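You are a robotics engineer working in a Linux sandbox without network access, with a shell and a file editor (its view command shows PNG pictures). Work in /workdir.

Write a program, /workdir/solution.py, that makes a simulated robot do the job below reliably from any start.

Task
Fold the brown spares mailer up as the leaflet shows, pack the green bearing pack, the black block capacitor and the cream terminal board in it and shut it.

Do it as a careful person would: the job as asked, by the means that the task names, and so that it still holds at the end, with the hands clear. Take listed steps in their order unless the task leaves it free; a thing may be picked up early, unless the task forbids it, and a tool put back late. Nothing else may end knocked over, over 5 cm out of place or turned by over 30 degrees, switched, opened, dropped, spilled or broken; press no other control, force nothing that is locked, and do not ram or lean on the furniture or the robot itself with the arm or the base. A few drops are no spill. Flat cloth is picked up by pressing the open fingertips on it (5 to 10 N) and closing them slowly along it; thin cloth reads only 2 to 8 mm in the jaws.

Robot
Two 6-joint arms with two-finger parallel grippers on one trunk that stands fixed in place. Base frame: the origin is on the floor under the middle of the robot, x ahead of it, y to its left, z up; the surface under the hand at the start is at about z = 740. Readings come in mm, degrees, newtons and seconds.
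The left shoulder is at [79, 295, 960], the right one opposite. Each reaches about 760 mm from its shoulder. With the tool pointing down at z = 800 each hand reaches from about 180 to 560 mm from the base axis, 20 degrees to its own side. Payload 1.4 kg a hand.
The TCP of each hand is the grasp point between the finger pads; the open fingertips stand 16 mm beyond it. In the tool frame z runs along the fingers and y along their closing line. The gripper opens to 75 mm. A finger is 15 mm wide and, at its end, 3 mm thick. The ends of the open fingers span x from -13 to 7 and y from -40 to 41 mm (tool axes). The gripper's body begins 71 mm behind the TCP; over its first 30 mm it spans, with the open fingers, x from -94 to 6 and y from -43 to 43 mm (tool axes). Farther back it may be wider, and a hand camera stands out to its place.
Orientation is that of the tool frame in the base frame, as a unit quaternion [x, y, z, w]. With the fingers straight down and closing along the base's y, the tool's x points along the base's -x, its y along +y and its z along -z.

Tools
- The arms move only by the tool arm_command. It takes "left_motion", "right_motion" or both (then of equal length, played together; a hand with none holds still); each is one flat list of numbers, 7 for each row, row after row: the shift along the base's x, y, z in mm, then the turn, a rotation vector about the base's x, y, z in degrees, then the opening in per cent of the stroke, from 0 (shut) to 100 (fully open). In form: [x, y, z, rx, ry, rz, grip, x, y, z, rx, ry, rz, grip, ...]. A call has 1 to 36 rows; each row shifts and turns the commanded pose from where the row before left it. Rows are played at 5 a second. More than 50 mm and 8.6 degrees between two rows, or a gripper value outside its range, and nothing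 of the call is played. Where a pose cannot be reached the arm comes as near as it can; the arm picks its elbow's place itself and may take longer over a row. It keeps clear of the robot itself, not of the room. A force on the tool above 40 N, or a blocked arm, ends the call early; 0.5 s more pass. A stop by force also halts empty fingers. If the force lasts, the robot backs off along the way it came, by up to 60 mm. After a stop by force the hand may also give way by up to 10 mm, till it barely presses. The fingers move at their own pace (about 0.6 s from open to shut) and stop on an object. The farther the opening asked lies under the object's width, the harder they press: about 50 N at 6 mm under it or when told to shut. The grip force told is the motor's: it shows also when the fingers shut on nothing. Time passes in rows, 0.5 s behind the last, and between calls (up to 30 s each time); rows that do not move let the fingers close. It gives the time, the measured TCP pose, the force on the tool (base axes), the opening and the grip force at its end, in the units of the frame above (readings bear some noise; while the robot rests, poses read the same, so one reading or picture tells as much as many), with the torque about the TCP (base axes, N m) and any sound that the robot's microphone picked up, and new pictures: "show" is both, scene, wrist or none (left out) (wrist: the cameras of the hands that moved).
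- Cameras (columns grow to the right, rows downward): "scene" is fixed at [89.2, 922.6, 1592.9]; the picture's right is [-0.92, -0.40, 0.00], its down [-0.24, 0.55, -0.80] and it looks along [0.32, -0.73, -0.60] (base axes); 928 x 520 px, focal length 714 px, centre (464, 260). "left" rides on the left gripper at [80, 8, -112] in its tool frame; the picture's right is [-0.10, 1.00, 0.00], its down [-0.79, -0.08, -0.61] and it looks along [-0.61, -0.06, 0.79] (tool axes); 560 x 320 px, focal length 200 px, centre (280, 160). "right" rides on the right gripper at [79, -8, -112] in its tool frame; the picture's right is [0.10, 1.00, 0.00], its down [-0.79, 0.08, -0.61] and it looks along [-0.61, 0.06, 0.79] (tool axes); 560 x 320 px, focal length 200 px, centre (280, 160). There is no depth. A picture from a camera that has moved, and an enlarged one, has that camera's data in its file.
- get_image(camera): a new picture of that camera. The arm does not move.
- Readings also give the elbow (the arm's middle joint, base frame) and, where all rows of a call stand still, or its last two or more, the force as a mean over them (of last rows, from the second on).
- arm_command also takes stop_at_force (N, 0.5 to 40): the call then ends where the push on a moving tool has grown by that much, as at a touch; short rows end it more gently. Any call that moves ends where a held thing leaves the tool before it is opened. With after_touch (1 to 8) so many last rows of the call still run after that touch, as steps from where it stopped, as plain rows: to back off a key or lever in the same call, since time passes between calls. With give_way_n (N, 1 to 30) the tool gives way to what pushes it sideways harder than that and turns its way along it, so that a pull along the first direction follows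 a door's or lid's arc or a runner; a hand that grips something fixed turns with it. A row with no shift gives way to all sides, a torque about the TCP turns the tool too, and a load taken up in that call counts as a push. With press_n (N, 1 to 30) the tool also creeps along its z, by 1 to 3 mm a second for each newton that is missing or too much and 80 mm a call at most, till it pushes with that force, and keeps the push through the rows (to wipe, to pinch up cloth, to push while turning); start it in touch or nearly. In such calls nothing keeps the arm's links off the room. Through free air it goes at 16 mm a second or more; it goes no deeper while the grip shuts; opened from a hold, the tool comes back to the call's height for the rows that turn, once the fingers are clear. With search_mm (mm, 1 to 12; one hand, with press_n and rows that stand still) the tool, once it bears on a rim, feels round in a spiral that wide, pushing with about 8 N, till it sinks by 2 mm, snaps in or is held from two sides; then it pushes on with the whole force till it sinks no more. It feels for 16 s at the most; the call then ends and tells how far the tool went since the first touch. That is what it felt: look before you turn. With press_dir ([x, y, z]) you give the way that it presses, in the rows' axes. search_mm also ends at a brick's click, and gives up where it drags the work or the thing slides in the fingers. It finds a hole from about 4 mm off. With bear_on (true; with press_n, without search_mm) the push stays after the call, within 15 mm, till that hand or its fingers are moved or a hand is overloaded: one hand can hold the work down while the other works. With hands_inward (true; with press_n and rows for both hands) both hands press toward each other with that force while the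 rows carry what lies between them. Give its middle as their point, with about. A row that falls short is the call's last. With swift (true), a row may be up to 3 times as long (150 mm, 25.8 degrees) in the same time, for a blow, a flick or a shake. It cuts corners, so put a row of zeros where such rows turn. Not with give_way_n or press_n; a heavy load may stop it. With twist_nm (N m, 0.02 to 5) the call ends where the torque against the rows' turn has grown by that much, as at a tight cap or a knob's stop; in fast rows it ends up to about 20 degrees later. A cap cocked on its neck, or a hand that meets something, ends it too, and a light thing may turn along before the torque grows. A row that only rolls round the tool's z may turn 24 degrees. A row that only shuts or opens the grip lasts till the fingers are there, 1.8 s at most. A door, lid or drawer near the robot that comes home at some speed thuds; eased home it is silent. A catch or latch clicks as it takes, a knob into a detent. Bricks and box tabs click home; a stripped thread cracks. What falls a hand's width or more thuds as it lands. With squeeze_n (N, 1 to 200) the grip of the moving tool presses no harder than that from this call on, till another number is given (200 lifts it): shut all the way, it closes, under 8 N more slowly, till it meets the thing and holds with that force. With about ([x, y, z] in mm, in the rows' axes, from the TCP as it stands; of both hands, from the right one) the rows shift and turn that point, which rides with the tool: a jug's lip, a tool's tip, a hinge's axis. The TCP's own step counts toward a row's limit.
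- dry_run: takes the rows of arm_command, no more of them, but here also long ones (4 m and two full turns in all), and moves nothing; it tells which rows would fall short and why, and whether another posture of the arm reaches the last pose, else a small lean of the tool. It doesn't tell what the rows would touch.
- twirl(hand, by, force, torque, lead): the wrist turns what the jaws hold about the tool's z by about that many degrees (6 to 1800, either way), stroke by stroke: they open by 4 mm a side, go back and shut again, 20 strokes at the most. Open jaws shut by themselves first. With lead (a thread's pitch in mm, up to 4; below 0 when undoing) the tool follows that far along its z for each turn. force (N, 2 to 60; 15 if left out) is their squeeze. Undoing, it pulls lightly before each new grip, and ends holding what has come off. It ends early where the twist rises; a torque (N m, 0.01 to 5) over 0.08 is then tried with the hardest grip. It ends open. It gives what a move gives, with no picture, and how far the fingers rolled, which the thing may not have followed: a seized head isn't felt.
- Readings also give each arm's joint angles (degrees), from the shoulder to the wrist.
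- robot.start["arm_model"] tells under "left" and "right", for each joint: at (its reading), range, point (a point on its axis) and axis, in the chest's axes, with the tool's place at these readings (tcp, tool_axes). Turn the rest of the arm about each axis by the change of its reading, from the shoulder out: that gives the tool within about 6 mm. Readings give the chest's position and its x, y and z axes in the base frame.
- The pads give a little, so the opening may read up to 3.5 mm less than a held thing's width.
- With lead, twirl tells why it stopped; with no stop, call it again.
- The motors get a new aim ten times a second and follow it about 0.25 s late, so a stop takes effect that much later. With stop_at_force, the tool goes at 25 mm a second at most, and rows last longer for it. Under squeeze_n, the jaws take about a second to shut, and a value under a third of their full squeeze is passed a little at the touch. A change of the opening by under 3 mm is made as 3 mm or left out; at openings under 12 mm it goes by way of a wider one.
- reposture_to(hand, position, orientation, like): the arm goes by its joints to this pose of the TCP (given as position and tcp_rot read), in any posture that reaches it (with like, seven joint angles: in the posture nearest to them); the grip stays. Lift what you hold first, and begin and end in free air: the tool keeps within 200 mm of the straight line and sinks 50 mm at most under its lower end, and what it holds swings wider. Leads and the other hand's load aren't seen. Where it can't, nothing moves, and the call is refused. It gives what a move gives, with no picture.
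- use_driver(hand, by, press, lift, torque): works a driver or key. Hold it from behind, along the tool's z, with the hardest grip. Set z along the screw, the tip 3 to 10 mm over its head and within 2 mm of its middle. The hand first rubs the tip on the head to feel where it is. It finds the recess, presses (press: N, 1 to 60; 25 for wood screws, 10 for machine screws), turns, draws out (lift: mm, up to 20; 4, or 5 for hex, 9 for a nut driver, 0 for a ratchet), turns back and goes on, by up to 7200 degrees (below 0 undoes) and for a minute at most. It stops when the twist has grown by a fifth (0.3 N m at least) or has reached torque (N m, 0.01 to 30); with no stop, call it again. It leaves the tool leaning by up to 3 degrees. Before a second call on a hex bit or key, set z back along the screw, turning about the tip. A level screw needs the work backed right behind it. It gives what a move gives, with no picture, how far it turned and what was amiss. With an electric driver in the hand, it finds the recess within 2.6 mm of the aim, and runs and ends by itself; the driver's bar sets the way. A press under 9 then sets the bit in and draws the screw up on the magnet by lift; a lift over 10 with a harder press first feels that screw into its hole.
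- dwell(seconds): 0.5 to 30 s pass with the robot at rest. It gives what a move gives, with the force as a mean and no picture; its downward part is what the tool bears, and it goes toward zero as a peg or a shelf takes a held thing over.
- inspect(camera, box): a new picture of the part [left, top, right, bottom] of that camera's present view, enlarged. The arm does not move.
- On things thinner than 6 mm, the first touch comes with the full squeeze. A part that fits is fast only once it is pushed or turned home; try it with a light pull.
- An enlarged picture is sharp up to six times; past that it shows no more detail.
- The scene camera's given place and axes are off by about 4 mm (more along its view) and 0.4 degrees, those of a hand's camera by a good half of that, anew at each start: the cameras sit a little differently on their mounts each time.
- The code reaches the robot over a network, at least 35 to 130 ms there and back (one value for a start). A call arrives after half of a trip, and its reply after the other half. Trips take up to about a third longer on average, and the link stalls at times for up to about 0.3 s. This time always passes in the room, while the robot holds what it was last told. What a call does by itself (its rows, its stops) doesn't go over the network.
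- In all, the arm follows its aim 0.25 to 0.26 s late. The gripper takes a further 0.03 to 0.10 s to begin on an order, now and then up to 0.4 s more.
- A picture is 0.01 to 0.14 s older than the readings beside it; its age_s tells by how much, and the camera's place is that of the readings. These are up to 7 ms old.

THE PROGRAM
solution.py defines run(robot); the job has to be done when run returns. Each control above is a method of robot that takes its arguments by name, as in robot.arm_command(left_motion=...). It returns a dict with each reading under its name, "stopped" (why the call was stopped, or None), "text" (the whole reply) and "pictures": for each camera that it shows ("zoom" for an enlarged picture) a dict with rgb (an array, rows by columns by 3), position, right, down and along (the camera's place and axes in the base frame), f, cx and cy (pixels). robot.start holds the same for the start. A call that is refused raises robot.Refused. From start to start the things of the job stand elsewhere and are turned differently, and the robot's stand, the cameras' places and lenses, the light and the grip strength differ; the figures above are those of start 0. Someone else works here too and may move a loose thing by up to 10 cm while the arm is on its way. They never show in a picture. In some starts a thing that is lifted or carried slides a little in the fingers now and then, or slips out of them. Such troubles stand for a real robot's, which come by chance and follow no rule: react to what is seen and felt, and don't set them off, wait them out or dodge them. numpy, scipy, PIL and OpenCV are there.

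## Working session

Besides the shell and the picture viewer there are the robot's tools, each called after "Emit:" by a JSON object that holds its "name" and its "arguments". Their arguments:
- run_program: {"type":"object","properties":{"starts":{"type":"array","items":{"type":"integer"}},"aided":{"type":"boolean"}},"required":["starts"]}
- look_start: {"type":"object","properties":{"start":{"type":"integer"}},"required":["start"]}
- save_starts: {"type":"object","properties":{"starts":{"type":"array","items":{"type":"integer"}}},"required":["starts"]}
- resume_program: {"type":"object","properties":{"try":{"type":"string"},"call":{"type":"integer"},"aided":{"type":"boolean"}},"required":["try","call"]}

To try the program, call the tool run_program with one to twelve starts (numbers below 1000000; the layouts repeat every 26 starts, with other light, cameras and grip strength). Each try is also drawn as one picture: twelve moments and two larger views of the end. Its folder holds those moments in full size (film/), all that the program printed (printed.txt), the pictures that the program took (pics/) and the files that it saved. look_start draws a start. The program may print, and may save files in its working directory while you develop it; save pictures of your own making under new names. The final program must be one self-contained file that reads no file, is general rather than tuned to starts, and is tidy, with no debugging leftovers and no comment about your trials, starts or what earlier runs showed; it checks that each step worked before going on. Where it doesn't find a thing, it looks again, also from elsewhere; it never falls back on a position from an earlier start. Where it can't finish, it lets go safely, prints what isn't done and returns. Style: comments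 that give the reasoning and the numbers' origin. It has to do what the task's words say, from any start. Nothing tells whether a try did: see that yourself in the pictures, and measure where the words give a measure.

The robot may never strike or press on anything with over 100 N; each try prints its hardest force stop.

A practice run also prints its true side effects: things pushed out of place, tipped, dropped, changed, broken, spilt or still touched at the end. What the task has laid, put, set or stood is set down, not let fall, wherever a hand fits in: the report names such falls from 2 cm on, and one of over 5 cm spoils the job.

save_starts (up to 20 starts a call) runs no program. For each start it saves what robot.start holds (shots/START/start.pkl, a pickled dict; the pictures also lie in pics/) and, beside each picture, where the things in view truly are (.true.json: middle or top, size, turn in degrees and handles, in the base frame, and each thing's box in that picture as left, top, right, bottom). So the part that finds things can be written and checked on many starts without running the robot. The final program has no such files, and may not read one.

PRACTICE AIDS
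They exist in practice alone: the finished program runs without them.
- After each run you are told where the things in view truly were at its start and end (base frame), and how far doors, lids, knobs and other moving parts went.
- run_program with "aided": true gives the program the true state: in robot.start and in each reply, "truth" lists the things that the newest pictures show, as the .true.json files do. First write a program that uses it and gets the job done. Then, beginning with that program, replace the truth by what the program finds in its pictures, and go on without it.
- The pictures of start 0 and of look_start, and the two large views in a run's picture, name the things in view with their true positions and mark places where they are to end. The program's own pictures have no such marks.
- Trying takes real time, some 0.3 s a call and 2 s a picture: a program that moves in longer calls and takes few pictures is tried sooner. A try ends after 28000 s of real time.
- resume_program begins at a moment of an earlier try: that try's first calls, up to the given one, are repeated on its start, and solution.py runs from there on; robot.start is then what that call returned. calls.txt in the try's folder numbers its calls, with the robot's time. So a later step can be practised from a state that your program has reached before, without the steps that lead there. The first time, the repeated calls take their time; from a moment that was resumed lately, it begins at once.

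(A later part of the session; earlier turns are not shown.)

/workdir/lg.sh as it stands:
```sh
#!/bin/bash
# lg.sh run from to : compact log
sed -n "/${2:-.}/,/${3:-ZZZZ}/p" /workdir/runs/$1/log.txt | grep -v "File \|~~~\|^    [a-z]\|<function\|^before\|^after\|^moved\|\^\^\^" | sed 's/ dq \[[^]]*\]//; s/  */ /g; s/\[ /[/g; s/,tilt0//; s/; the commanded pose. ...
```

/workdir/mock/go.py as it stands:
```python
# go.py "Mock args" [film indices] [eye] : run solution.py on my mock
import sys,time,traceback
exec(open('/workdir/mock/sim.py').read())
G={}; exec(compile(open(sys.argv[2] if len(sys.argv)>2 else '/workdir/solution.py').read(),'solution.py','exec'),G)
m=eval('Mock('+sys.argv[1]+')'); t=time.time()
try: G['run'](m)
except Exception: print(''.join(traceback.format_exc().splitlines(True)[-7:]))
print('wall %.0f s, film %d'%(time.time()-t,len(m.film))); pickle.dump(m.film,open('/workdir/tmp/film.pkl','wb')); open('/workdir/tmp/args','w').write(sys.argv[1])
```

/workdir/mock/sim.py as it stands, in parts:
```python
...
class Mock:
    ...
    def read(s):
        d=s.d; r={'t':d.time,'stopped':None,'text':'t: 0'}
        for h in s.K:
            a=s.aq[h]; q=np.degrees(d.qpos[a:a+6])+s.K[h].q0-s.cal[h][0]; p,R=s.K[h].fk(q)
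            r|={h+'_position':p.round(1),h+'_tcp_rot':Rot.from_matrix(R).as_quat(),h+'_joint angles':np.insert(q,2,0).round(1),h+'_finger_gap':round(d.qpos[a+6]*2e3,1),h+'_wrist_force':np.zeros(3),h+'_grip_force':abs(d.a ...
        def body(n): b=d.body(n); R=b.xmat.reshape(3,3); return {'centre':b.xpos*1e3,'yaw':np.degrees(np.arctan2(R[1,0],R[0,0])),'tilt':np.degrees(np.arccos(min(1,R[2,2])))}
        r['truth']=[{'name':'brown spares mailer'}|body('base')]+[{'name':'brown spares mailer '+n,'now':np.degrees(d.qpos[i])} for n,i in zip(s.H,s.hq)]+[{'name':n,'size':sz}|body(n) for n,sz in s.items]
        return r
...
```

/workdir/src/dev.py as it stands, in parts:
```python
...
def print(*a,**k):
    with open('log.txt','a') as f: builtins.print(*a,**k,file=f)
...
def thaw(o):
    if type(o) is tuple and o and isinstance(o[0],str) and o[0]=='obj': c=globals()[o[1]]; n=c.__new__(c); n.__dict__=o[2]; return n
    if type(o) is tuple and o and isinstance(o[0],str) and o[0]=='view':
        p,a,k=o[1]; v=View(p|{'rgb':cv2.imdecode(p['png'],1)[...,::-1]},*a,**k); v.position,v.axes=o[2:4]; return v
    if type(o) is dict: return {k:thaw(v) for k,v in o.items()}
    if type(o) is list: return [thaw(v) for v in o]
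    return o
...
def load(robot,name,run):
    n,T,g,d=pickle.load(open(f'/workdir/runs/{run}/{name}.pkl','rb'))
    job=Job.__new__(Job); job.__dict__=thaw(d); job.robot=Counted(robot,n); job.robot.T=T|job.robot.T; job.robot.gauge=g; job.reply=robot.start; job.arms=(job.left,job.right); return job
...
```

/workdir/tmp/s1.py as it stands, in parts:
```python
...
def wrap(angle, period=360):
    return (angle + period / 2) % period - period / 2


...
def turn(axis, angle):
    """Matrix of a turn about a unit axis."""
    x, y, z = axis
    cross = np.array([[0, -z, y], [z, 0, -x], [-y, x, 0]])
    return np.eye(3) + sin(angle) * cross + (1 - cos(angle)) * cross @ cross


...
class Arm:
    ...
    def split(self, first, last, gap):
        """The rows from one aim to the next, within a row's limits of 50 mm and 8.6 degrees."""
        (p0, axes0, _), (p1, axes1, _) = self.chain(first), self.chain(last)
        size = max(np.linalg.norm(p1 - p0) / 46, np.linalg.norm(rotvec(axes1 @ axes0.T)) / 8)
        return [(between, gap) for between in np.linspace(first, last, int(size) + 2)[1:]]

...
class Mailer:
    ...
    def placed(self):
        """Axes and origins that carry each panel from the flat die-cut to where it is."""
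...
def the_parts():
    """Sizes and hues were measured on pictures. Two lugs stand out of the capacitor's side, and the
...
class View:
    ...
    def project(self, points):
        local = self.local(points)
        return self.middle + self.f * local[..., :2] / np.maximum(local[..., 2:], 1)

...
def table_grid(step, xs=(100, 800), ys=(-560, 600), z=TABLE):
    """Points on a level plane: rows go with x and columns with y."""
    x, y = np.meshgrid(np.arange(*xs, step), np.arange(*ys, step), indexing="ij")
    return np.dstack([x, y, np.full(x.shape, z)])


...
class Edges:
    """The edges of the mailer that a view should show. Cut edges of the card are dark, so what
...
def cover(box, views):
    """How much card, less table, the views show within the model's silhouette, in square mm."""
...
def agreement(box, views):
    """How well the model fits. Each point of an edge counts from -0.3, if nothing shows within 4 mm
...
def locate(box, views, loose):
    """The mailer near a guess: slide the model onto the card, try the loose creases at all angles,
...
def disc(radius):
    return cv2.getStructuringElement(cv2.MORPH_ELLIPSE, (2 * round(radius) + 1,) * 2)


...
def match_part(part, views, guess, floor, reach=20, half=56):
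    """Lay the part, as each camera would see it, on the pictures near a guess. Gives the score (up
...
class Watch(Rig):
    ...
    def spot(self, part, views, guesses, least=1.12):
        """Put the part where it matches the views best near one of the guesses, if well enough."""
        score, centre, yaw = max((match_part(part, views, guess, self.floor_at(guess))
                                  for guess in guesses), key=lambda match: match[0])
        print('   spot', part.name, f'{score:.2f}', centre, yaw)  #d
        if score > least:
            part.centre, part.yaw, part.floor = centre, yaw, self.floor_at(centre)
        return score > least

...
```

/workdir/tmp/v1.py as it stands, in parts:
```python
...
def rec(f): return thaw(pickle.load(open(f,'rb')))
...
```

```bash
cd /workdir; for s in 5 22; do ./lg.sh 056_start$s 'CHECKPOINT wings' ; done; cat runs/056_start15/calls.txt | sed -n 150,185p | cut -c1-110
```

```text
CHECKPOINT wings call 347
[tuck pinched] c351 t749 box(421,-1,-88) lid-11 tuck32
 green [418.1 -3.7 752. ] yaw -177.0 in box [2.9 -3.1 12. ] -89 tilt 0
 black [415.1 43.3 753. ] yaw -177.0 in box [-44.2 -4.5 13. ] -89 tilt 0
 cream [418.1 -47.7 754. ] yaw -177.0 in box [46.9 -4.6 14. ] -89 tilt 0  l tip [13.9 79.6 186.6] miss [1.1 -1.9 -13. ] F [-0.7 1.6 -2.8] gap 4.9
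[tuck folded] c353 t752 box(423,-2,-86) lid-15 tuck94
 cream [422.1 -49.7 754. ] yaw -177.0 in box [47.8 -4.3 14. ] -91 tilt 0  l tip [13.4 74.5 166.4] miss [1.6 1.6 1. ] F [0.7 -0.4 -3.1] gap 2.3
[look tuck] c358 t764 box(423,-2,-86) tuck54  share 0.82 (425,-2,-86) tuck50 lid-12 | d(2.0,-0.6,0.1) FW+3 lid+3 tuck-4 RFE-7 RBE-7 RIW-3 RLW+3 LFE-7 LBE-7 LIW-3
CHECKPOINT flaps call 358
== flaps done, cpu 8
[31 113] c372 t781 box(423,-2,-86) BW91 lid24 tuck121  r tip [3.2 1.7 122.7] miss [-0. -10.8 0. ] F [0.5 0.5 -1.9] gap 49.8
[53] c379 t786 box(423,-2,-86) lid43  r tip [2. -15. 95.8] miss [1.9 -17.9 -15.5] F [-1.2 -0. -5.7] gap 50.5
[65] c384 t790 box(423,-2,-86) lid55  r tip [1.9 -21.8 81.9] miss [2.8 -16.8 -18.4] F [-0.8 -0.2 -4.9] gap 50.5
[shut] c386 t792 box(422,-3,-86) lid44 tuck114  r tip [-1.4 -10.2 75.6] miss [6.2 -49. -27.9] F [-2.5 -3.3 -13.3] gap 71.4
[look lid tuck] c391 t805 box(382,-12,-86) lid26 tuck72
 green [379.1 -15.7 752. ] yaw -175.0 in box [3.8 -3.3 12. ] -89 tilt 0
 black [374.1 32.3 753. ] yaw -175.0 in box [-44.5 -4.9 13. ] -89 tilt 0
 cream [382.1 -59.7 754. ] yaw -176.0 in box [47.9 -3.3 14. ] -90 tilt 0  share 0.87 (383,-12,-85) lid27 tuck73 | d(1.3,-0.5,0.6) FW+3 RFE-7 RBE-8 RIW-3 LFE-7 LBE-7 LIW-3
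[look lid tuck] c394 t805 box(382,-12,-86)   share 0.86 (384,-12,-85) lid28 tuck73 | d(1.4,0.0,0.6) FW+4 RFE-8 RBE-7 RIW-3 LFE-7 LBE-7 LIW-3
RETRY ['lid']
CHECKPOINT retry394 call 394
[31 113] c407 t828 box(382,-12,-86) lid33 tuck117  r tip [4.2 0.9 123.9] miss [-0.9 -2. 2.5] F [0.5 1.4 -1.4] gap 49.8
[53] c413 t832 box(382,-12,-86) lid55 tuck114  r tip [4.5 -20.1 93.3] miss [-0.7 12.9 5.5] F [0.5 1.8 -1.6] gap 49.8
[65] c416 t834 box(382,-12,-86) lid64  r tip [5.7 -24.3 78.3] miss [-2.4 12. 5.4] F [-0.4 3.5 -3.5] gap 49.8
[shut] c418 t837 box(382,-12,-86) lid91 tuck88  r tip [6.1 -28. 61.1] miss [-2.8 -5. 6.3] F [0.2 -1.3 -5.8] gap 71.8
[look lid tuck] c423 t850 box(382,-12,-86)   share 0.87 (383,-12,-86) lid92 tuck84 | d(1.2,-0.8,0.5) tuck-4 RFE-8 RBE-7 RIW-3 LFE-7 LBE-7 LIW-3
== shut done, cpu 12

CHECKPOINT wings call 363
[tuck pinched] c366 t774 box(421,-2,-85) lid-9 tuck38
 green [414.2 45.6 752. ] yaw -85.0 in box [-48.4 -2.8 12. ] 0 tilt 0
 black [417.2 -0.4 753. ] yaw 5.0 in box [-2.3 -3.8 13. ] 90 tilt 0
 cream [418.2 -39.4 754. ] yaw 5.0 in box [36.6 -6.2 14. ] 90 tilt 0  l tip [14.2 76.5 184.3] miss [0.8 -1.6 -10.3] F [-0.9 1.3 -2.8] gap 2.0
[tuck folded] c368 t777 box(420,-2,-85) lid-15 tuck94  l tip [14.3 74.8 166.2] miss [0.8 1.4 1.2] F [-0.2 1.2 -3.4] gap 2.0
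[look tuck] c373 t789 box(419,-2,-85) tuck54  share 0.86 (421,-3,-84) tuck50 lid-10 | d(2.2,-0.6,0.5) lid+5 tuck-4 RFE-8 RBE-7 LBE-10 LIW-6
CHECKPOINT flaps call 373
== flaps done, cpu 8
[31 113] c387 t807 box(419,-2,-85) BW91 lid14 tuck116  r tip [3. 9.9 124.4] miss [0.9 -24.6 -6.3] F [-0.4 -0.6 -3.6] gap 50.2
[53] c394 t813 box(412,-3,-85) lid30
 green [406.2 45.6 752. ] yaw -86.0 in box [-49.3 -1.7 12. ] -1 tilt 0
 black [408.2 -0.4 753. ] yaw 5.0 in box [-3.3 -3.7 13. ] 90 tilt 0
 cream [409.2 -40.4 754. ] yaw 5.0 in box [36.6 -6.2 14. ] 90 tilt 0  r tip [2.6 -10.2 101.3] miss [5.1 -23.4 -21.1] F [-1.4 0.3 -6.9] gap 50.4
[65] c399 t817 box(412,-3,-85) lid43 tuck118  r tip [2.3 -18.2 85.3] miss [7.4 -21.1 -22.1] F [-0.4 -0.9 -5.2] gap 50.4
[shut] c401 t820 box(412,-3,-85) lid29 RIW98 tuck91  r tip [-0.3 -12.6 78.4] miss [10.6 -47.2 -30.7] F [-2.9 -1.9 -16.1] gap 72.4
 !! 403 stopped in row 9 (right hand): the held thing left the tool
[look lid tuck] c409 t836 box(371,-14,-86) lid19 tuck68
 green [366.2 34.6 752. ] yaw -87.0 in box [-49.2 -1.6 12. ] -1 tilt 0
 black [368.2 -11.4 753. ] yaw 4.0 in box [-3.2 -2.8 13. ] 90 tilt 0
 cream [368.2 -51.4 754. ] yaw 4.0 in box [36.7 -5.6 14. ] 90 tilt 0  share 0.87 (372,-14,-86) lid20 tuck73 | d(0.9,0.3,0.3) FW+4 tuck+4 RFE-8 RBE-8 LBE-10 LIW-6
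[look lid tuck] c412 t836 box(371,-14,-86)   share 0.91 (372,-13,-86) lid22 tuck66 | d(1.2,1.2,0.4) FW+4 lid+3 RFE-7 RBE-7 LBE-11 LIW-5
RETRY ['lid']
CHECKPOINT retry412 call 412
[31 113] c423 t856 box(371,-14,-86) lid26 tuck116  r tip [3.8 1.6 125.2] miss [-0.7 -6.7 0.8] F [-0. 1.4 -3.3] gap 49.8
[53] c428 t860 box(371,-14,-86) lid48 tuck118  r tip [3. -18.8 95.3] miss [0.4 -2.9 -2.7] F [-0.1 0.9 -2.9] gap 50.0
[65] c432 t863 box(371,-14,-86) lid65 tuck115  r tip [3.2 -27. 74. ] miss [0.4 1.8 1.4] F [-0.9 2.9 -6.2] gap 50.2
[shut] c434 t866 box(371,-14,-86) lid78 tuck99  r tip [4.7 -35.5 68.7] miss [-1.3 -8.2 -5.9] F [-1.6 -0.4 -11.9] gap 72.2
[look lid tuck] c439 t879 box(371,-14,-86)   share 0.80 (372,-13,-86) lid91 tuck102 | d(1.0,1.1,0.4) lid+13 tuck+3 RFE-8 RBE-7 LBE-10 LOW+3 LIW-5
== shut done, cpu 11
150 308.6 s arm_command
151 309.4 s arm_command
152 318.0 s dwell
153 325.2 s arm_command
154 325.2 s inspect
155 325.4 s inspect
156 325.6 s inspect
157 330.1 s arm_command
158 330.9 s arm_command
159 331.7 s arm_command
160 332.5 s arm_command
161 337.7 s arm_command
162 337.7 s inspect
163 338.0 s inspect
164 338.1 s inspect
165 343.9 s arm_command
166 344.8 s arm_command
167 346.2 s arm_command
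168 347.1 s arm_command
169 347.9 s arm_command
170 348.7 s arm_command
171 349.6 s arm_command
172 350.4 s arm_command
173 353.0 s arm_command
174 354.7 s arm_command
175 364.3 s dwell
176 370.9 s arm_command
177 370.9 s inspect
178 371.1 s inspect
179 371.3 s inspect
180 378.1 s arm_command
181 378.9 s arm_command
182 379.7 s arm_command
183 382.7 s arm_command
184 388.3 s dwell
185 391.4 s arm_command
```

```bash
cd /workdir; ./lg.sh 056_start15 'CHECKPOINT walls' 'retry323'; cat t/mock.py; cat t/m1.py; cat mk.sh
```

```text
CHECKPOINT walls call 179
== walls done, cpu 16
[flat] c183 t383 box(416,-20,-84) RBE146  r tip [53.5 31.8 21.3] miss [0.5 1.4 -1.3] F [-0.5 1. -0.4] gap 0.0
[flat] c188 t396 box(416,-20,-84) FW78 RBE86 RFE153  r tip [54.4 -35.8 18. ] miss [-0.5 2.6 2. ] F [-0.5 -0.3 0.6] gap 0.0
[look RFE RBE] c193 t409 box(416,-20,-84) RBE74 RFE86  share 0.90 (417,-19,-84) RFE84 RBE78 FW82 BW69 | d(1.3,1.2,0.4) FW+4 RBE+3
lean 20 force 18.0 landed 4.2 1.7
slid 5 -2.0 1.6
gap 73.2 miss [1.8 3.4 0.5]
[rolled] c204 t432 box(417,-18,-84) BW87 FW72 RBE87 RFE124  r tip [156.5 -24. 17.8] miss [3.9 14. 7.6] F [2.4 1.4 -14.6] gap 50.0
[look RIW] c209 t438 box(418,-17,-84) BW77 FW71 RFE86  share 0.77 (418,-16,-84) RIW2 | d(-0.4,1.6,-0.4) FW+3 BW-3 lid+3 RBE-5
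RETRY ['right inner wall']
CHECKPOINT retry209 call 209
lean 20 force 20.0 landed 7.4 1.5
slid 6 -2.6 1.4
gap 73.5 miss [4.2 5.4 1.4]
[rolled] c222 t461 box(421,-13,-86) BW89 RBE102 RFE119 RIW7  r tip [153.6 -18.1 19. ] miss [4.8 8.1 7.6] F [1.7 0.4 -15.4] gap 51.4
[look RIW] c227 t467 box(420,-12,-87) BW77 RBE86 RFE86  share 0.94 (420,-11,-87) RIW7 | d(-0.1,1.6,-0.1) 
RETRY ['right inner wall']
CHECKPOINT retry227 call 227
lean 20 force 22.0 landed 7.1 1.9
slid 7 -7.3 1.7
gap 73.4 miss [2.6 4. 1.3]
[rolled] c241 t492 box(431,3,-93) BW92 RBE92 RFE102 RIW50 RWT4  r tip [154. -20.9 23. ] miss [-1.7 10.9 4.7] F [1.2 1.1 -18.6] gap 50.0
[look RIW] c246 t498 box(432,3,-93) BW77 RBE86 RFE86 RIW21 RWT2  share 0.91 (432,3,-93) RIW20 | d(0.6,-0.2,-0.4) 
[flat] c251 t510 box(432,3,-93) BW72 LBE145  l tip [53.9 31.6 20.5] miss [0. 1.6 -0.5] F [-0.7 1.1 -0.3] gap 0.0
[flat] c256 t524 box(432,3,-93) FW77 LBE86 LFE152  l tip [52.1 -35.4 23.6] miss [1.9 2.2 -3.6] F [-0.1 0.3 -0. ] gap 0.0
[look LFE LBE] c261 t536 box(432,3,-93) LFE87  share 0.93 (433,3,-93) LFE90 LBE87 FW80 BW72 | d(1.2,0.4,-0.4) FW+4 LFE+3
lean 20 force 18.0 landed 4.5 0.5
slid 5 -5.8 0.7
gap 73.4 miss [2.7 -3.8 1.2]
[rolled] c273 t560 box(434,-3,-92) BW79 LBE102 LFE109 LIW6  l tip [153.3 -14.5 18.1] miss [3.3 4.6 7.2] F [1.4 0.1 -13.8] gap 51.8
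[look LIW] c278 t567 box(433,-5,-91) BW77 LBE86 LFE87  share 0.93 (433,-4,-91) LIW7 | d(0.6,1.0,0.1) FW+4 LFE+3
RETRY ['left inner wall']
CHECKPOINT retry278 call 278
lean 20 force 20.0 landed 5.7 0.7
slid 5 -7.1 0.6
gap 73.4 miss [3.8 -3.9 1.7]
[rolled] c290 t589 box(443,-18,-86) BW91 LBE89 LFE100 LIW46 LWT2  l tip [156.3 -19.8 20.2] miss [-2.4 9.8 6.3] F [1.2 0.7 -16.8] gap 52.6
[look LIW] c295 t596 box(443,-18,-86) BW77 LBE86 LFE87 LIW18 LWT-0  share 0.93 (442,-18,-86) LIW17 | d(-0.5,0.3,-0.1) FW+3 LFE+3 LLW-3
CHECKPOINT ears call 295
felt 0.0
[under] c307 t618 box(443,-18,-86) FW84 LIW22 LOW2 LWT2  l tip [191.7 -13.1 11.1] miss [3.3 -0.6 -4.8] F [-0.5 0.4 0.1] gap 0.0
[propped] c311 t631 box(437,-12,-88) BW84 LBE90 LFE90 LIW59 LOW90 LWT39 RLW-3  l tip [74.9 -21.1 42.2] miss [-5. 7.1 7.9] F [-0.6 0.4 -2.7] gap 63.1
[rolled] c312 t634 box(436,-14,-86) LIW118 LWT45 RLW-2  l tip [85.4 -21.5 19.4] miss [-5.2 7.5 10. ] F [0.2 -0.8 0.3] gap 31.8
[pinched] c314 t635 box(435,-10,-87) LIW124 LWT54  l tip [93.8 -21.8 20. ] miss [-8.8 7.8 8. ] F [-0.5 0.5 -2.3] gap 9.9
[down -7] c315 t637 box(435,-10,-87) LIW120 LWT60  l tip [96. -22.9 18.3] miss [-9. 8.9 9. ] F [1.7 -1.8 0.1] gap 11.5
[down -14] c316 t638 box(435,-11,-87)   l tip [97. -22.9 18.7] miss [-8.2 8.9 8.5] F [1.1 -1.5 0.6] gap 16.4
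[down -21] c317 t640 box(435,-11,-87)   l tip [98.5 -23. 18.4] miss [-8. 9. 8.7] F [0.3 -1.1 0.6] gap 22.0
[look LOW LWT LIW] c323 t648 box(414,-14,-82) LBE86 LFE87 LIW69 LOW52 LWT33  share 0.80 (415,-12,-82) LOW49 LWT81 LIW97 | d(0.6,1.7,-0.0) BW-5 LFE+3 LOW-3 LWT+47 LIW+28
RETRY side 0
CHECKPOINT retry323 call 323
def mockjob(robot):
    job=Job.__new__(Job); rb=Counted(robot); Rig.__init__(job, rb); job.parts=[]
    for a in job.arms: a.offset=np.array(robot.cal[a.name][0]); a.shift=np.array(robot.cal[a.name][1])
    SAG[:]=0; PLAY[:]=0
    job.box=true_box(job)
    def look(job,*a,**k): job.stand_by(); job.box=true_box(job); tell(job,'look'); print('    hits',robot.report())
    Job.look=look
    def pr(job,arm,tag='',pic=()): probe(job,arm,tag+' f%d'%len(robot.film)) if job.play() is None else 0; print('    hits',robot.report())
    Job.probe=pr
    global save,print
    save=lambda *a:None; print=builtins.print
    job.stand_by()
    return job
def run(robot):
    job=mockjob(robot); robot.trace=None
    job.roll_side(job.left,True); job.look()
    print(robot.near(0,None,30,('tip','finger')))
#!/bin/bash
# mk.sh main.py "mock args"
cd /workdir; cat src/[a-z]_*.py src/dev.py $1 > tmp/s1.py; OMP_NUM_THREADS=1 timeout 550 python3 mock/go.py "$2" tmp/s1.py
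```

```bash
cd /workdir; cat > tmp/pr.py <<'E'
import re,glob,sys
for f in sorted(glob.glob(f'runs/{sys.argv[1]}_start*/log.txt')):
    t=open(f).read()
    for m in re.finditer(r'lean (\d+) force ([\d.]+) landed (\S+) (\S+)\n(?:.*\n){0,2}?slid (\d+) (\S+) (\S+)\n(?:.*\n){0,2}?gap (\S+) miss (\[.*?\])\n(?:.*\n){0,2}?\[rolled\] c(\d+) \S+ box\((\d+),\S+ ?(.*)\n\s+(\w) tip (\[.*?\]) miss (\[.*?\]) F (\[.*?\]).*gap (\S+)\n(?:.*\n){0,4}?\[look (\w+)\].*\n(?:.*\n){0,3}?\s+share \S+ \S+ (\S+)',t):
        g=m.groups(); sq=lambda s:re.sub(r'\s+',' ',s).replace('[ ','[')
        if len(sys.argv)>2 and not re.search(sys.argv[2],g[17]): continue
        print(f.split('start')[1].split('/')[0].rjust(2),g[12],'L',g[0],'F',g[1][:2],'land',g[2],g[3],'slid',g[4],g[5],g[6],'gap',g[7],'miss',sq(g[14]),'gap',g[16],'|',g[11][:34],'=>',g[18])
E
python3 tmp/pr.py 056 IW
```

```text
 0 r L 20 F 18 land 6.6 2.0 slid 5 -2.8 1.6 gap 73.5 miss [6.1 -7.1 4.1] gap 49.1 | FW92 RBE90 RFE106 RIW3 => RIW8
 0 r L 20 F 20 land 5.4 1.9 slid 5 -6.4 1.7 gap 74.0 miss [0.6 -0.6 0.4] gap 49.0 | FW92 RBE94 RFE107 RIW7 => RIW12
 0 l L 20 F 18 land 7.2 1.2 slid 6 -2.4 0.9 gap 73.8 miss [9.5 9.6 5.6] gap 54.6 | BW76 FW76 LBE99 LFE134 LIW2 => LIW5
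 0 l L 20 F 20 land 5.4 1.3 slid 5 -4.1 1.0 gap 73.7 miss [-0.3 7. 3.6] gap 58.2 | BW89 LBE100 LFE108 LIW40 LWT9 => LIW14
 1 r L 20 F 18 land 5.8 0.4 slid 4 -3.6 0.6 gap 72.8 miss [-0.6 2.6 7.5] gap 53.3 | BW73 RBE99 RFE97 RIW8 => RIW9
 1 l L 20 F 18 land 4.2 0.1 slid 4 -4.0 0.7 gap 69.4 miss [-5. 1.1 6.3] gap 56.7 | LFE98 LIW34 LWT9 => LIW12
11 r L 20 F 18 land 6.3 1.0 slid 3 -2.3 1.6 gap 69.0 miss [-0.8 8.2 7.6] gap 52.2 | BW79 RBE97 RFE101 RIW6 => RIW8
11 r L 20 F 20 land 6.2 1.1 slid 4 -4.4 1.2 gap 71.8 miss [2.8 9. 8.1] gap 52.2 | BW90 RBE95 RFE108 RIW11 => RIW12
11 l L 20 F 18 land 5.2 0.0 slid 3 -3.6 -0.1 gap 70.2 miss [-2.7 4.4 8.9] gap 50.8 | BW75 LBE91 LFE96 LIW6 => LIW7
11 l L 20 F 20 land 6.4 -0.3 slid 3 -6.4 0.2 gap 71.2 miss [1.9 10.3 9.6] gap 52.2 | BW89 LBE92 LFE107 LIW11 LLW22 => LIW11
12 r L 20 F 18 land 6.6 0.2 slid 4 -2.3 0.4 gap 73.3 miss [0.6 -0.6 8.5] gap 50.9 | BW75 RBE97 RFE100 RIW7 => RIW11
12 l L 20 F 18 land 6.4 0.2 slid 3 -1.7 0.5 gap 73.2 miss [0.1 5.2 7.8] gap 53.5 | BW78 LBE97 LFE100 LIW8 => LIW9
15 r L 20 F 18 land 4.2 1.7 slid 5 -2.0 1.6 gap 73.2 miss [3.9 14. 7.6] gap 50.0 | BW87 FW72 RBE87 RFE124 => RIW2
15 r L 20 F 20 land 7.4 1.5 slid 6 -2.6 1.4 gap 73.5 miss [4.8 8.1 7.6] gap 51.4 | BW89 RBE102 RFE119 RIW7 => RIW7
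15 r L 20 F 22 land 7.1 1.9 slid 7 -7.3 1.7 gap 73.4 miss [-1.7 10.9 4.7] gap 50.0 | BW92 RBE92 RFE102 RIW50 RWT4 => RIW20
15 l L 20 F 18 land 4.5 0.5 slid 5 -5.8 0.7 gap 73.4 miss [3.3 4.6 7.2] gap 51.8 | BW79 LBE102 LFE109 LIW6 => LIW7
15 l L 20 F 20 land 5.7 0.7 slid 5 -7.1 0.6 gap 73.4 miss [-2.4 9.8 6.3] gap 52.6 | BW91 LBE89 LFE100 LIW46 LWT2 => LIW17
18 r L 20 F 18 land 5.0 0.7 slid 3 -2.4 1.0 gap 73.5 miss [5.8 4.1 9. ] gap 48.6 | BW81 RBE93 RFE105 RIW8 => RIW9
18 l L 20 F 18 land 7.0 1.8 slid 6 -3.4 1.3 gap 73.8 miss [8.8 -6. 3.8] gap 54.9 | FW92 LBE99 LFE119 LIW2 => LIW7
18 l L 20 F 20 land 6.5 1.8 slid 5 -4.7 1.6 gap 73.5 miss [-4.1 -3.3 -1.8] gap 55.3 | FW92 LFE101 LIW31 LWT17 => LIW10
22 r L 20 F 18 land 4.8 0.7 slid 4 -4.5 0.7 gap 73.4 miss [4.4 9.9 8.6] gap 51.6 | BW83 FW75 RBE94 RFE118 RIW3 => RIW5
22 r L 20 F 20 land 6.7 0.5 slid 4 -4.1 0.7 gap 72.0 miss [4.1 10. 9.2] gap 51.8 | BW89 RBE96 RFE119 RIW8 RLW24 => RIW9
22 l L 20 F 18 land 5.0 0.1 slid 4 -6.3 0.2 gap 73.6 miss [0.6 6.1 6.4] gap 57.6 | BW82 LBE99 LFE110 LIW8 => LIW9
 5 r L 20 F 18 land 6.5 1.9 slid 6 -6.4 1.7 gap 73.7 miss [0.8 5.2 4.8] gap 54.7 | BW81 RBE98 RFE104 RIW10 => RIW11
 5 l L 20 F 18 land 5.2 1.0 slid 3 -2.8 1.2 gap 73.3 miss [1.1 4.7 5.2] gap 58.9 | BW78 LBE98 LFE104 LIW11 => LIW11
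 6 r L 20 F 18 land 6.3 0.3 slid 4 -2.6 0.3 gap 73.0 miss [-6.6 1.8 5.3] gap 53.1 | RFE95 RIW36 RWT5 => RIW12
 8 r L 20 F 18 land 3.7 0.7 slid 3 -1.8 1.0 gap 73.2 miss [2.9 3.4 4.8] gap 57.0 | BW80 RBE101 RFE106 RIW9 => RIW11
 8 l L 20 F 18 land 4.8 0.2 slid 4 -5.8 0.8 gap 70.9 miss [0.6 0.3 9.1] gap 49.8 | BW73 LBE100 LFE97 LIW8 => LIW10
```

```bash
cd /workdir; for s in 0 5 8 11 12 18 22 15 1; do ./lg.sh 056_start$s 'CHECKPOINT ears' 'CHECKPOINT s2' | grep -E '^\[(propped|rolled|pinched|look)|click' | sed -E 's/ c[0-9]+ t[0-9]+//; s/ F \[.*//; s/share.*//; s/ (RLW|LLW|lid|[RL][FB]E)-?[0-9]+//g; s/ !! [0-9]+ heard: /!/' | cut -c1-125 | sed "s/^/$s /" | grep -v '\[pinched' ; done | head -70
```

```text
0 [propped] box(413,6,-85) BW91 LIW42 LOW90 LWT51  l tip [73. -19.6 45.1] miss [-3.1 5.6 5.1]
0 [rolled] box(412,2,-86) LIW59 LWT99  l tip [76.7 -19. 25. ] miss [3.4 5. 4.5]
0 !click, click
0 [look LOW LWT LIW] box(407,13,-84) LIW98  
0 [look LOW LWT LIW] box(407,13,-84)   
0 [propped] box(408,14,-85) RIW27 ROW90 RWT62  r tip [70.3 -17.6 46.4] miss [-0.4 3.6 3.7]
0 [rolled] box(408,17,-85) RIW59 RWT99  r tip [73.6 -18.4 25.5] miss [6.5 4.4 3.9]
0 !click, click
0 [look ROW RWT RIW] box(403,2,-84)   
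5 [propped] box(420,1,-90) BW89 LIW29 LOW89 LWT66  l tip [74.9 -22.9 43.7] miss [-5. 8.9 6.4]
5 [rolled] box(420,-2,-90) LIW60 LOW90 LWT98  l tip [76.9 -20.7 23.4] miss [3.2 6.7 6. ]
5 !click, click
5 [look LOW LWT LIW] box(415,6,-88) FW88 LIW98  
5 [propped] box(417,7,-88) RIW32 ROW90 RWT60  r tip [72.6 -16.5 45.5] miss [-2.7 2.5 4.7]
5 [rolled] box(417,9,-89) RIW59 RWT99  r tip [75.1 -17.6 24.8] miss [5. 3.6 4.6]
5 !click, click
5 [look ROW RWT RIW] box(413,-1,-87) BW89  
8 [propped] box(422,6,-93) BW90 LIW26 LOW90 LWT67  l tip [74.3 -20.9 44. ] miss [-4.4 6.9 6.1]
8 [rolled] box(420,3,-93) LIW59 LWT99  l tip [77.7 -21.3 25.3] miss [2.4 7.3 4.2]
8 !click, click
8 [look LOW LWT LIW] box(418,14,-93)  
8 [look LOW LWT LIW] box(418,14,-93)   
8 [look LOW LWT LIW] box(418,14,-93)   
8 [look LOW LWT LIW] box(418,14,-93)   
11 [propped] box(434,-9,-88) BW90 LIW32 LOW90 LWT60  l tip [76.2 -20.6 44. ] miss [-6. 6. 5.7]
11 [rolled] box(433,-10,-87) LIW65 LWT94  l tip [81.7 -20.5 21.8] miss [-1.6 6.5 7.6]
11 !click, click
11 [look LOW LWT LIW] box(427,-2,-87) BW87 FW87  
11 [propped] box(428,-1,-88) RIW34 ROW90 RWT58  r tip [72.5 -20. 46.1] miss [-2.6 6. 4. ]
11 [rolled] box(428,1,-88) RIW61 RWT98  r tip [75.4 -20.6 21.3] miss [4.7 6.6 8.1]
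11 !click, click
11 [look ROW RWT RIW] box(422,-11,-87) FW89  
11 [look ROW RWT RIW] box(422,-11,-87)   
12 [propped] box(419,-11,-83) BW91 LIW32 LOW89 LWT63  l tip [73.6 -18.6 43.6] miss [-3.7 4.6 6.5]
12 [rolled] box(419,-16,-84) LIW60 LWT98  l tip [75.3 -17.7 22.9] miss [4.8 3.7 6.5]
12 !click, click
12 [look LOW LWT LIW] box(417,-7,-81)   
12 [propped] box(419,-6,-82) RIW24 ROW90 RWT66  r tip [71.7 -19.1 45.2] miss [-1.8 5.1 4.9]
12 [rolled] box(418,-5,-82) RIW60 RWT99  r tip [75.4 -22.3 21.7] miss [4.7 8.3 7.8]
12 !click, click
12 [look ROW RWT RIW] box(418,-12,-82) BW89  
12 [look ROW RWT RIW] box(418,-12,-82)   
12 [look ROW RWT RIW] box(418,-12,-82)   
12 [look ROW RWT RIW] box(418,-12,-82)   
18 [propped] box(432,-17,-98) BW88 LIW36 LOW90 LWT57  l tip [73.2 -18. 44.3] miss [-3.3 4. 5.8]
18 [rolled] box(430,-21,-96,tilt1) BW90 LIW59 LWT99  l tip [79.2 -22.1 24.2] miss [1. 8.1 5.3]
18 !click, click
18 [look LOW LWT LIW] box(430,-11,-96) FW88  
18 [propped] box(432,-10,-97) RIW28 ROW90 RWT65  r tip [73.1 -20.3 44.4] miss [-3.2 6.3 5.8]
18 [rolled] box(433,-8,-97) RIW59 RWT99  r tip [76. -18.1 24.8] miss [4.2 4.1 4.6]
18 !click, click
18 [look ROW RWT RIW] box(431,-12,-96)   
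18 [look ROW RWT RIW] box(431,-12,-96)   
18 [look ROW RWT RIW] box(431,-12,-96)   
18 [look ROW RWT RIW] box(431,-12,-96)   
22 [propped] box(417,6,-87) BW90 LIW32 LOW89 LWT62  l tip [73. -21.3 43.3] miss [-3.1 7.3 6.8]
22 [rolled] box(416,-0,-88) LIW60 LWT98  l tip [74.4 -18.6 24.5] miss [5.7 4.6 4.9]
22 !click, click
22 [look LOW LWT LIW] box(413,11,-86) FW88  
22 [propped] box(414,12,-87) RIW27 ROW90 RWT65  r tip [71.9 -20.2 45.7] miss [-2. 6.2 4.4]
22 [rolled] box(414,15,-87) RIW60 RWT99  r tip [74.4 -19.7 24.7] miss [5.7 5.7 4.7]
22 !click, click
22 [look ROW RWT RIW] box(408,-2,-86) BW89 LIW99  
15 [propped] box(437,-12,-88) BW84 LIW59 LOW90 LWT39  l tip [74.9 -21.1 42.2] miss [-5. 7.1 7.9]
15 [rolled] box(436,-14,-86) LIW118 LWT45  l tip [85.4 -21.5 19.4] miss [-5.2 7.5 10. ]
15 [look LOW LWT LIW] box(414,-14,-82) LIW69 LOW52 LWT33  
15 [propped] box(408,-9,-84,tilt1) BW80 LIW78 LOW78  l tip [75.8 -23.7 38.9] miss [-5.9 9.7 11.2]
15 [rolled] box(408,-9,-82) BW85 LIW115 LOW90 LWT48  l tip [84.7 -21.7 18.5] miss [-4.6 7.7 10.9]
15 [look LOW LWT LIW] box(375,-3,-80,tilt71) BW83 LIW70 LOW52 LWT34  
15 [look LOW LWT LIW] box(375,-3,-80,tilt71)   
```

```bash
cd /workdir; cat tmp/v1.py; cat tmp/v2.py; cat tmp/v3.py; grep -h -A1 "spot black" runs/056_start*/log.txt | grep -v '^--' | paste - - | sed 's/  */ /g; s/spot black block capacitor//' | awk '{printf "%s ;", $0} END {print ""}' | cut -c1-3000
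```

```text
import sys,glob,re,os
exec(''.join(open(f).read() for f in sorted(glob.glob('/workdir/src/[a-z]_*.py'))+['/workdir/src/dev.py'])); print=builtins.print
def rec(f): return thaw(pickle.load(open(f,'rb')))
def draw(box,views,name='/workdir/tmp/m.png',more=()):
    rows=[]
    for b in (box,*more):
        I=[]
        for v in views:
            im=cv2.imdecode(v.args[0]['png'],1); k=560/im.shape[1]; im=cv2.resize(im,None,fx=k,fy=k); e=Edges(b,v)
            if len(e.points):
                px=max(1.5,2*np.median(e.scale)); off,found=e.matches(px); ok=found&(np.abs(off)<.6*px+.4)
                for p,o,fr in zip(e.pixels,ok,e.free): cv2.circle(im,tuple(int(x) for x in p*k),1,((0,255,0) if o else (0,0,255)) if fr else ((255,255,0) if o else (255,0,255)),-1)
            I.append(np.pad(im[:400],((0,max(0,400-len(im))),(0,0),(0,0))))
        rows.append(np.hstack(I))
    cv2.imwrite(name,np.vstack(rows))
exec(open('/workdir/tmp/v1.py').read())
for s in (18,11,5,0,1,4,6,8,12,15,22):
    for f in sorted(glob.glob(f'/workdir/runs/056_start{s}/look*.pkl')):
        D=pickle.load(open(f,'rb')); t=thaw(D['true']); b=thaw(D['found']); p=thaw(D['box'])
        bad=[f'{short(n)}{t.angles[n]:.0f}:{b.angles[n]:.0f}'+('*' if n in D['loose'] else '') for n in NAMES if abs(b.angles[n]-t.angles[n])>11]
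        if bad: print(s,f[-7:-4],' '.join(map(short,D['expected'])),'|',*bad)
exec(open('/workdir/tmp/v1.py').read())
rows=[]
for a in sys.argv[1:]:
    s,n=a.split(':'); D=rec(f'/workdir/runs/056_start{s}/look{int(n):03d}.pkl'); box=D['found']; views=D['views']
    fit(box,views,(4,2),{n:2 for n in NAMES[1:]},(6,4,3,2,2))
    draw(box,views); rows.append(cv2.imread('/workdir/tmp/m.png'))
cv2.imwrite('/workdir/tmp/m.png',np.vstack(rows))
  1.47 [443. 204.] 201	 err [ 3.3 -9.3] 179.0 ;  1.59 [440. 213.] 24	 err [ 0.3 -0.3] 2.0 ;  1.56 [484. 329.] 3	 err [2.3 0.7] 0.0 ;  1.66 [484. 328.] 3	 err [ 2.3 -0.3] 0.0 ;  1.04 [398. 35.] 186	 err [ 0.3 -3.3] 0.0 ;  1.51 [546. 182.] 186	 err [ 1.6 -12.3] -179.0 ;  1.56 [544. 194.] 6	 err [-0.4 -0.3] 1.0 ;  1.58 [547. 329.] 3	 err [ 3.6 -1.3] 0.0 ;  1.29 [634. 233.] 312	 err [6.1 4.6] -180.0 ;  1.47 [625. 230.] 132	 err [-2.9 1.6] 0.0 ;  1.64 [572. 334.] 183	 err [-0.9 -0.4] -1.0 ;  1.12 [573. 333.] 183	 err [ 0.1 -1.4] -1.0 ;  1.19 [420. -17.] 183	 err [1.1 0.6] 0.0 ;  1.46 [651. 364.] 174	 err [ 0.7 -3. ] -3.0 ;  1.51 [648. 365.] 177	 err [-2.3 -2. ] 0.0 ;  1.55 [480. 361.] 189	 err [ 2.7 -0. ] 0.0 ;  1.39 [506. 303.] 9	 err [0.1 0.2] 1.0 ;  1.63 [506. 303.] 9	 err [0.1 0.2] 1.0 ;  1.58 [330. 390.] 18	 err [-0.9 1.2] 0.0 ;  1.25 [693. 100.] 15	 err [-1.5 0.9] 2.0 ;  1.38 [695. 94.] 192	 err [ 0.5 -5.1] 179.0 ;  1.39 [479. 326.] 195	 err [ 2.5 -8.1] -180.0 ;  1.39 [526. 328.] 192	 err [ 0.9 -1.5] -1.0 ;  1.32 [275. 353.] 33	 err [-2.2 -0.6] -2.0 ;  1.51 [278. 353.] 36	 err [ 0.8 -0.6] 1.0 ;  1.63 [590. 325.] 90	 err [-0.2 -1.6] -1.0 ;  1.62 [597. 325.] 273	 err [ 6.8 -1.6] -178.0 ;  1.05 [408. 0.] 3	 err [-0.2 1.4] 0.0 ;  1.49 [499. 406.] 0	 err [ 0.2 -0.3] 1.0 ;  0.61 [ 780. -175.] 282	 spot black block capacitor 0.73 [464. 456.] 87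 ;  0.98 [467. 463.] 291	 spot black block capacitor 1.39 [467. 463.] 288 ; err [0.9 0.7] -2.0	  1.72 [469. 460.] 288 ; err [ 2.9 -2.3] -2.0	  0.74 [411. 30.] 183 ;[look ] c301 t651 box(413,-1,-87,tilt0) FW89	  1.58 [567. 291.] 288 ; err [10. -0.1] -178.0	  1.61 [567. 292.] 285 ; err [10. 0.9] 179.0	  1.57 [547. 323.] 93 ; err [ 3. -1.1] -1.0	  1.24 [608. 268.] 198 ; err [ 2.2 -8.6] 179.0	  1.51 [605. 278.] 21 ; err [-0.8 1.4] 2.0	  1.61 [555. 331.] 3 ; err [-0.8 1.4] 1.0	  1.52 [555. 330.] 0 ; err [-0.8 0.4] -2.0	  1.63 [546. 346.] 99 ; err [1.2 1.4] 2.0	  0.00 [546. 346.] 0 ;  1.29 [626. 380.] 96	 err [-0.8 -1.6] -2.0 ;  1.71 [635. 382.] 279	 err [8.2 0.4] -179.0 ;  1.67 [635. 360.] 276	 err [12.2 1.4] -179.0 ;  1.69 [632. 359.] 276	 err [9.2 0.4] -179.0 ;  1.67 [546. 336.] 273	 err [8.2 2.4] -180.0 ;  1.43 [537. 333.] 90	 err [-0.8 -0.6] -3.0 ;  1.57 [554. 335.] 183	 err [0.2 0.4] -2.0 ;  1.44 [554. 333.] 183	 err [ 0.2 -1.6] -2.0 ;  1.60 [544. 345.] 276	 err [3.2 1.4] 1.0 ;
```

```bash
cd /workdir; cat > tmp/v4.py <<'E'
exec(open('/workdir/tmp/v1.py').read())
I=[]
for f in sorted(glob.glob('/workdir/runs/056_start*/spotb*.pkl')):
    D=pickle.load(open(f,'rb'))
    if len(D['views'])!=1: continue
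    D=thaw(D); v=D['views'][0]; t=D['T'].get('black block capacitor')
    c=np.array(t['centre'])+[*D['gauge'],0]; im=cv2.imdecode(v.args[0]['png'],1)
    px=v.project(c+np.array([[i,j,k] for i in(-38,38) for j in(-38,38) for k in(-10,10)])); a=np.int32(np.clip(px.min(0),0,None)); b=np.int32(px.max(0))
    cut=im[a[1]:b[1],a[0]:b[0]]
    if cut.size<100: continue
    I.append(cv2.putText(cv2.resize(cut,(200,170)),f.split('start')[1][:-4].replace('/spotb',':'),(2,12),0,.45,(0,255,255),1))
I=I[:28]
while len(I)%7: I.append(I[0]*0)
cv2.imwrite('/workdir/tmp/m.png',np.vstack([np.hstack(I[i:i+7]) for i in range(0,len(I),7)]))
E
OMP_NUM_THREADS=1 timeout 200 python3 tmp/v4.py
```

```text
(no output)
```

View /workdir/tmp/m.png

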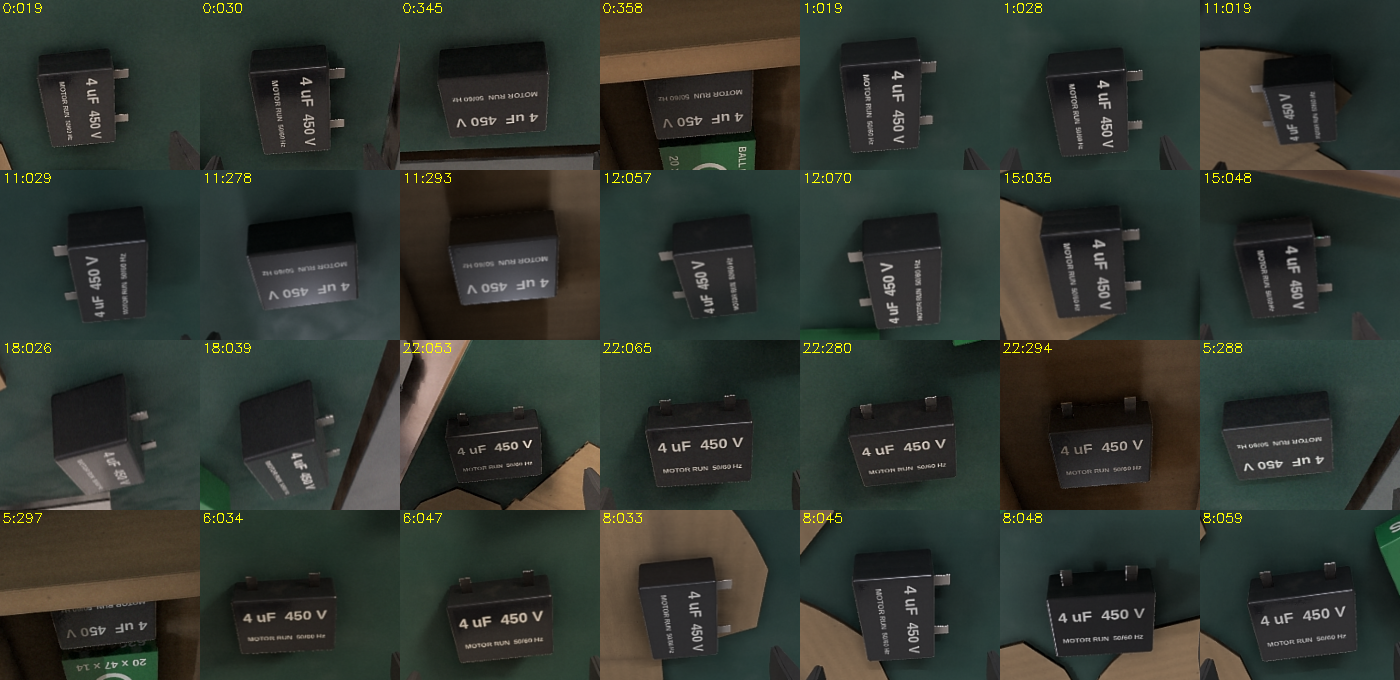

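```bash
cd /workdir; cp -r src tmp/src_056; cat > tmp/v5.py <<'E'
exec(open('/workdir/tmp/v1.py').read())
part=the_parts()[1]
for f in sorted(glob.glob('/workdir/runs/05[56]_start*/spotb*.pkl')):
    D=pickle.load(open(f,'rb'))
    if len(D['views'])!=1: continue
    D=thaw(D); v=D['views'][0]; t=D['T'].get('black block capacitor')
    c=np.array(t['centre'])+[*D['gauge'],0]; floor=c[2]-10.5 if abs(c[2]-753)>1.5 else 743
    floor=743 if c[2]>752 else 740
    score,centre,yaw=match_part(part,[v],D['guesses'][0],floor)
    top=table_grid(0.5,(-19,19),(-17.5,9),21)@turn(Z,yaw).T+[*centre,floor]
    light=np.log(v.read(v.light,v.project(top))+4)
    ink=cv2.morphologyEx(light,cv2.MORPH_TOPHAT,disc(9)).mean(0)
    ink=np.convolve(ink,np.ones(10)/10,'same'); h=len(ink)//2
    flip=abs(wrap(yaw-t['yaw']))>90
    print(f.split('start')[1][:-4].replace('/spotb',':'),f'{score:.2f}','FLIP' if flip else 'ok',f'{ink[:h].max():.2f} {ink[h:].max():.2f}','WRONG' if (ink.argmax()<h)!=flip else '',end=' | ')
E
OMP_NUM_THREADS=1 timeout 500 python3 tmp/v5.py
```

```text
0:019 1.56 ok 0.38 0.52  | 0:028 1.57 ok 0.35 0.52  | 11:019 1.44 ok 0.36 0.56  | 11:029 1.64 ok 0.41 0.61  | 18:026 0.00 ok 0.02 0.02 WRONG | 18:032 0.00 ok 0.02 0.02  | 18:038 0.64 ok 0.19 0.34  | 18:044 0.00 ok 0.04 0.19  | 18:050 0.00 ok 0.03 0.03 WRONG | 3:032 1.53 ok 0.54 0.80  | 3:042 1.54 ok 0.53 0.76  | 9:233 1.65 ok 0.36 0.52  | 9:242 1.04 ok 0.49 0.64  | 0:019 1.59 ok 0.33 0.49  | 0:030 1.56 ok 0.39 0.55  | 0:345 1.66 ok 0.36 0.55  | 0:358 1.04 ok 0.30 0.49  | 1:019 1.56 ok 0.37 0.54  | 1:028 1.58 ok 0.42 0.60  | 11:019 1.47 ok 0.37 0.59  | 11:029 1.64 ok 0.39 0.59  | 11:278 1.12 ok 0.19 0.22  | 11:293 1.19 ok 0.20 0.25  | 12:057 1.51 ok 0.40 0.64  | 12:070 1.55 ok 0.40 0.61  | 15:035 1.60 ok 0.41 0.58  | 15:048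 1.58 ok 0.50 0.69  | 18:026 1.38 FLIP 0.27 0.11  | 18:039 1.39 FLIP 0.62 0.35  | 22:053 1.51 ok 0.42 0.66  | 22:065 1.63 ok 0.41 0.60  | 22:280 1.62 FLIP 0.60 0.41  | 22:294 1.05 ok 0.24 0.49  | 5:288 1.72 ok 0.38 0.55  | 5:297 0.74 ok 0.49 0.43 WRONG | 6:034 1.61 FLIP 0.65 0.43  | 6:047 1.57 ok 0.41 0.69  | 8:033 1.51 ok 0.34 0.53  | 8:045 1.61 ok 0.32 0.51  | 8:048 1.52 ok 0.47 0.67  | 8:059 1.63 ok 0.35 0.53  | 8:062 0.00 FLIP 0.01 0.01 WRONG | 8:068 1.71 FLIP 0.50 0.34  | 8:080 1.67 FLIP 0.50 0.33  | 8:083 1.69 FLIP 0.51 0.33  | 8:096 1.67 FLIP 0.52 0.34  | 8:099 1.43 ok 0.49 0.67  | 8:111 1.57 ok 0.42 0.60  | 8:114 1.44 ok 0.48 0.68  | 8:123 1.60 ok 0.58 0.53 WRONG | 
```

```bash
cd /workdir; cat > tmp/v6.py <<'E'
exec(open('/workdir/tmp/v1.py').read())
D=rec('/workdir/runs/056_start5/look358.pkl'); b=D['found']; V=D['views']
print([v.size for v in V])
for fn in (lambda:cover(b,V),lambda:agreement(b,V),lambda:[Edges(b,v) for v in V],lambda:b.placed(),lambda:locate(b,V,['lid'])):
    t=time.process_time()
    for _ in range(3): fn()
    print((time.process_time()-t)/3)
E
OMP_NUM_THREADS=1 timeout 500 python3 tmp/v6.py; ls runs/056_start*/look*.pkl | wc -l
```

```text
[array([928, 520]), array([560, 320]), array([560, 320])]
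0.002163651999999979
0.023461391666666682
0.015454103333333302
0.0008195636666666525
0.9745403096666666
204
```

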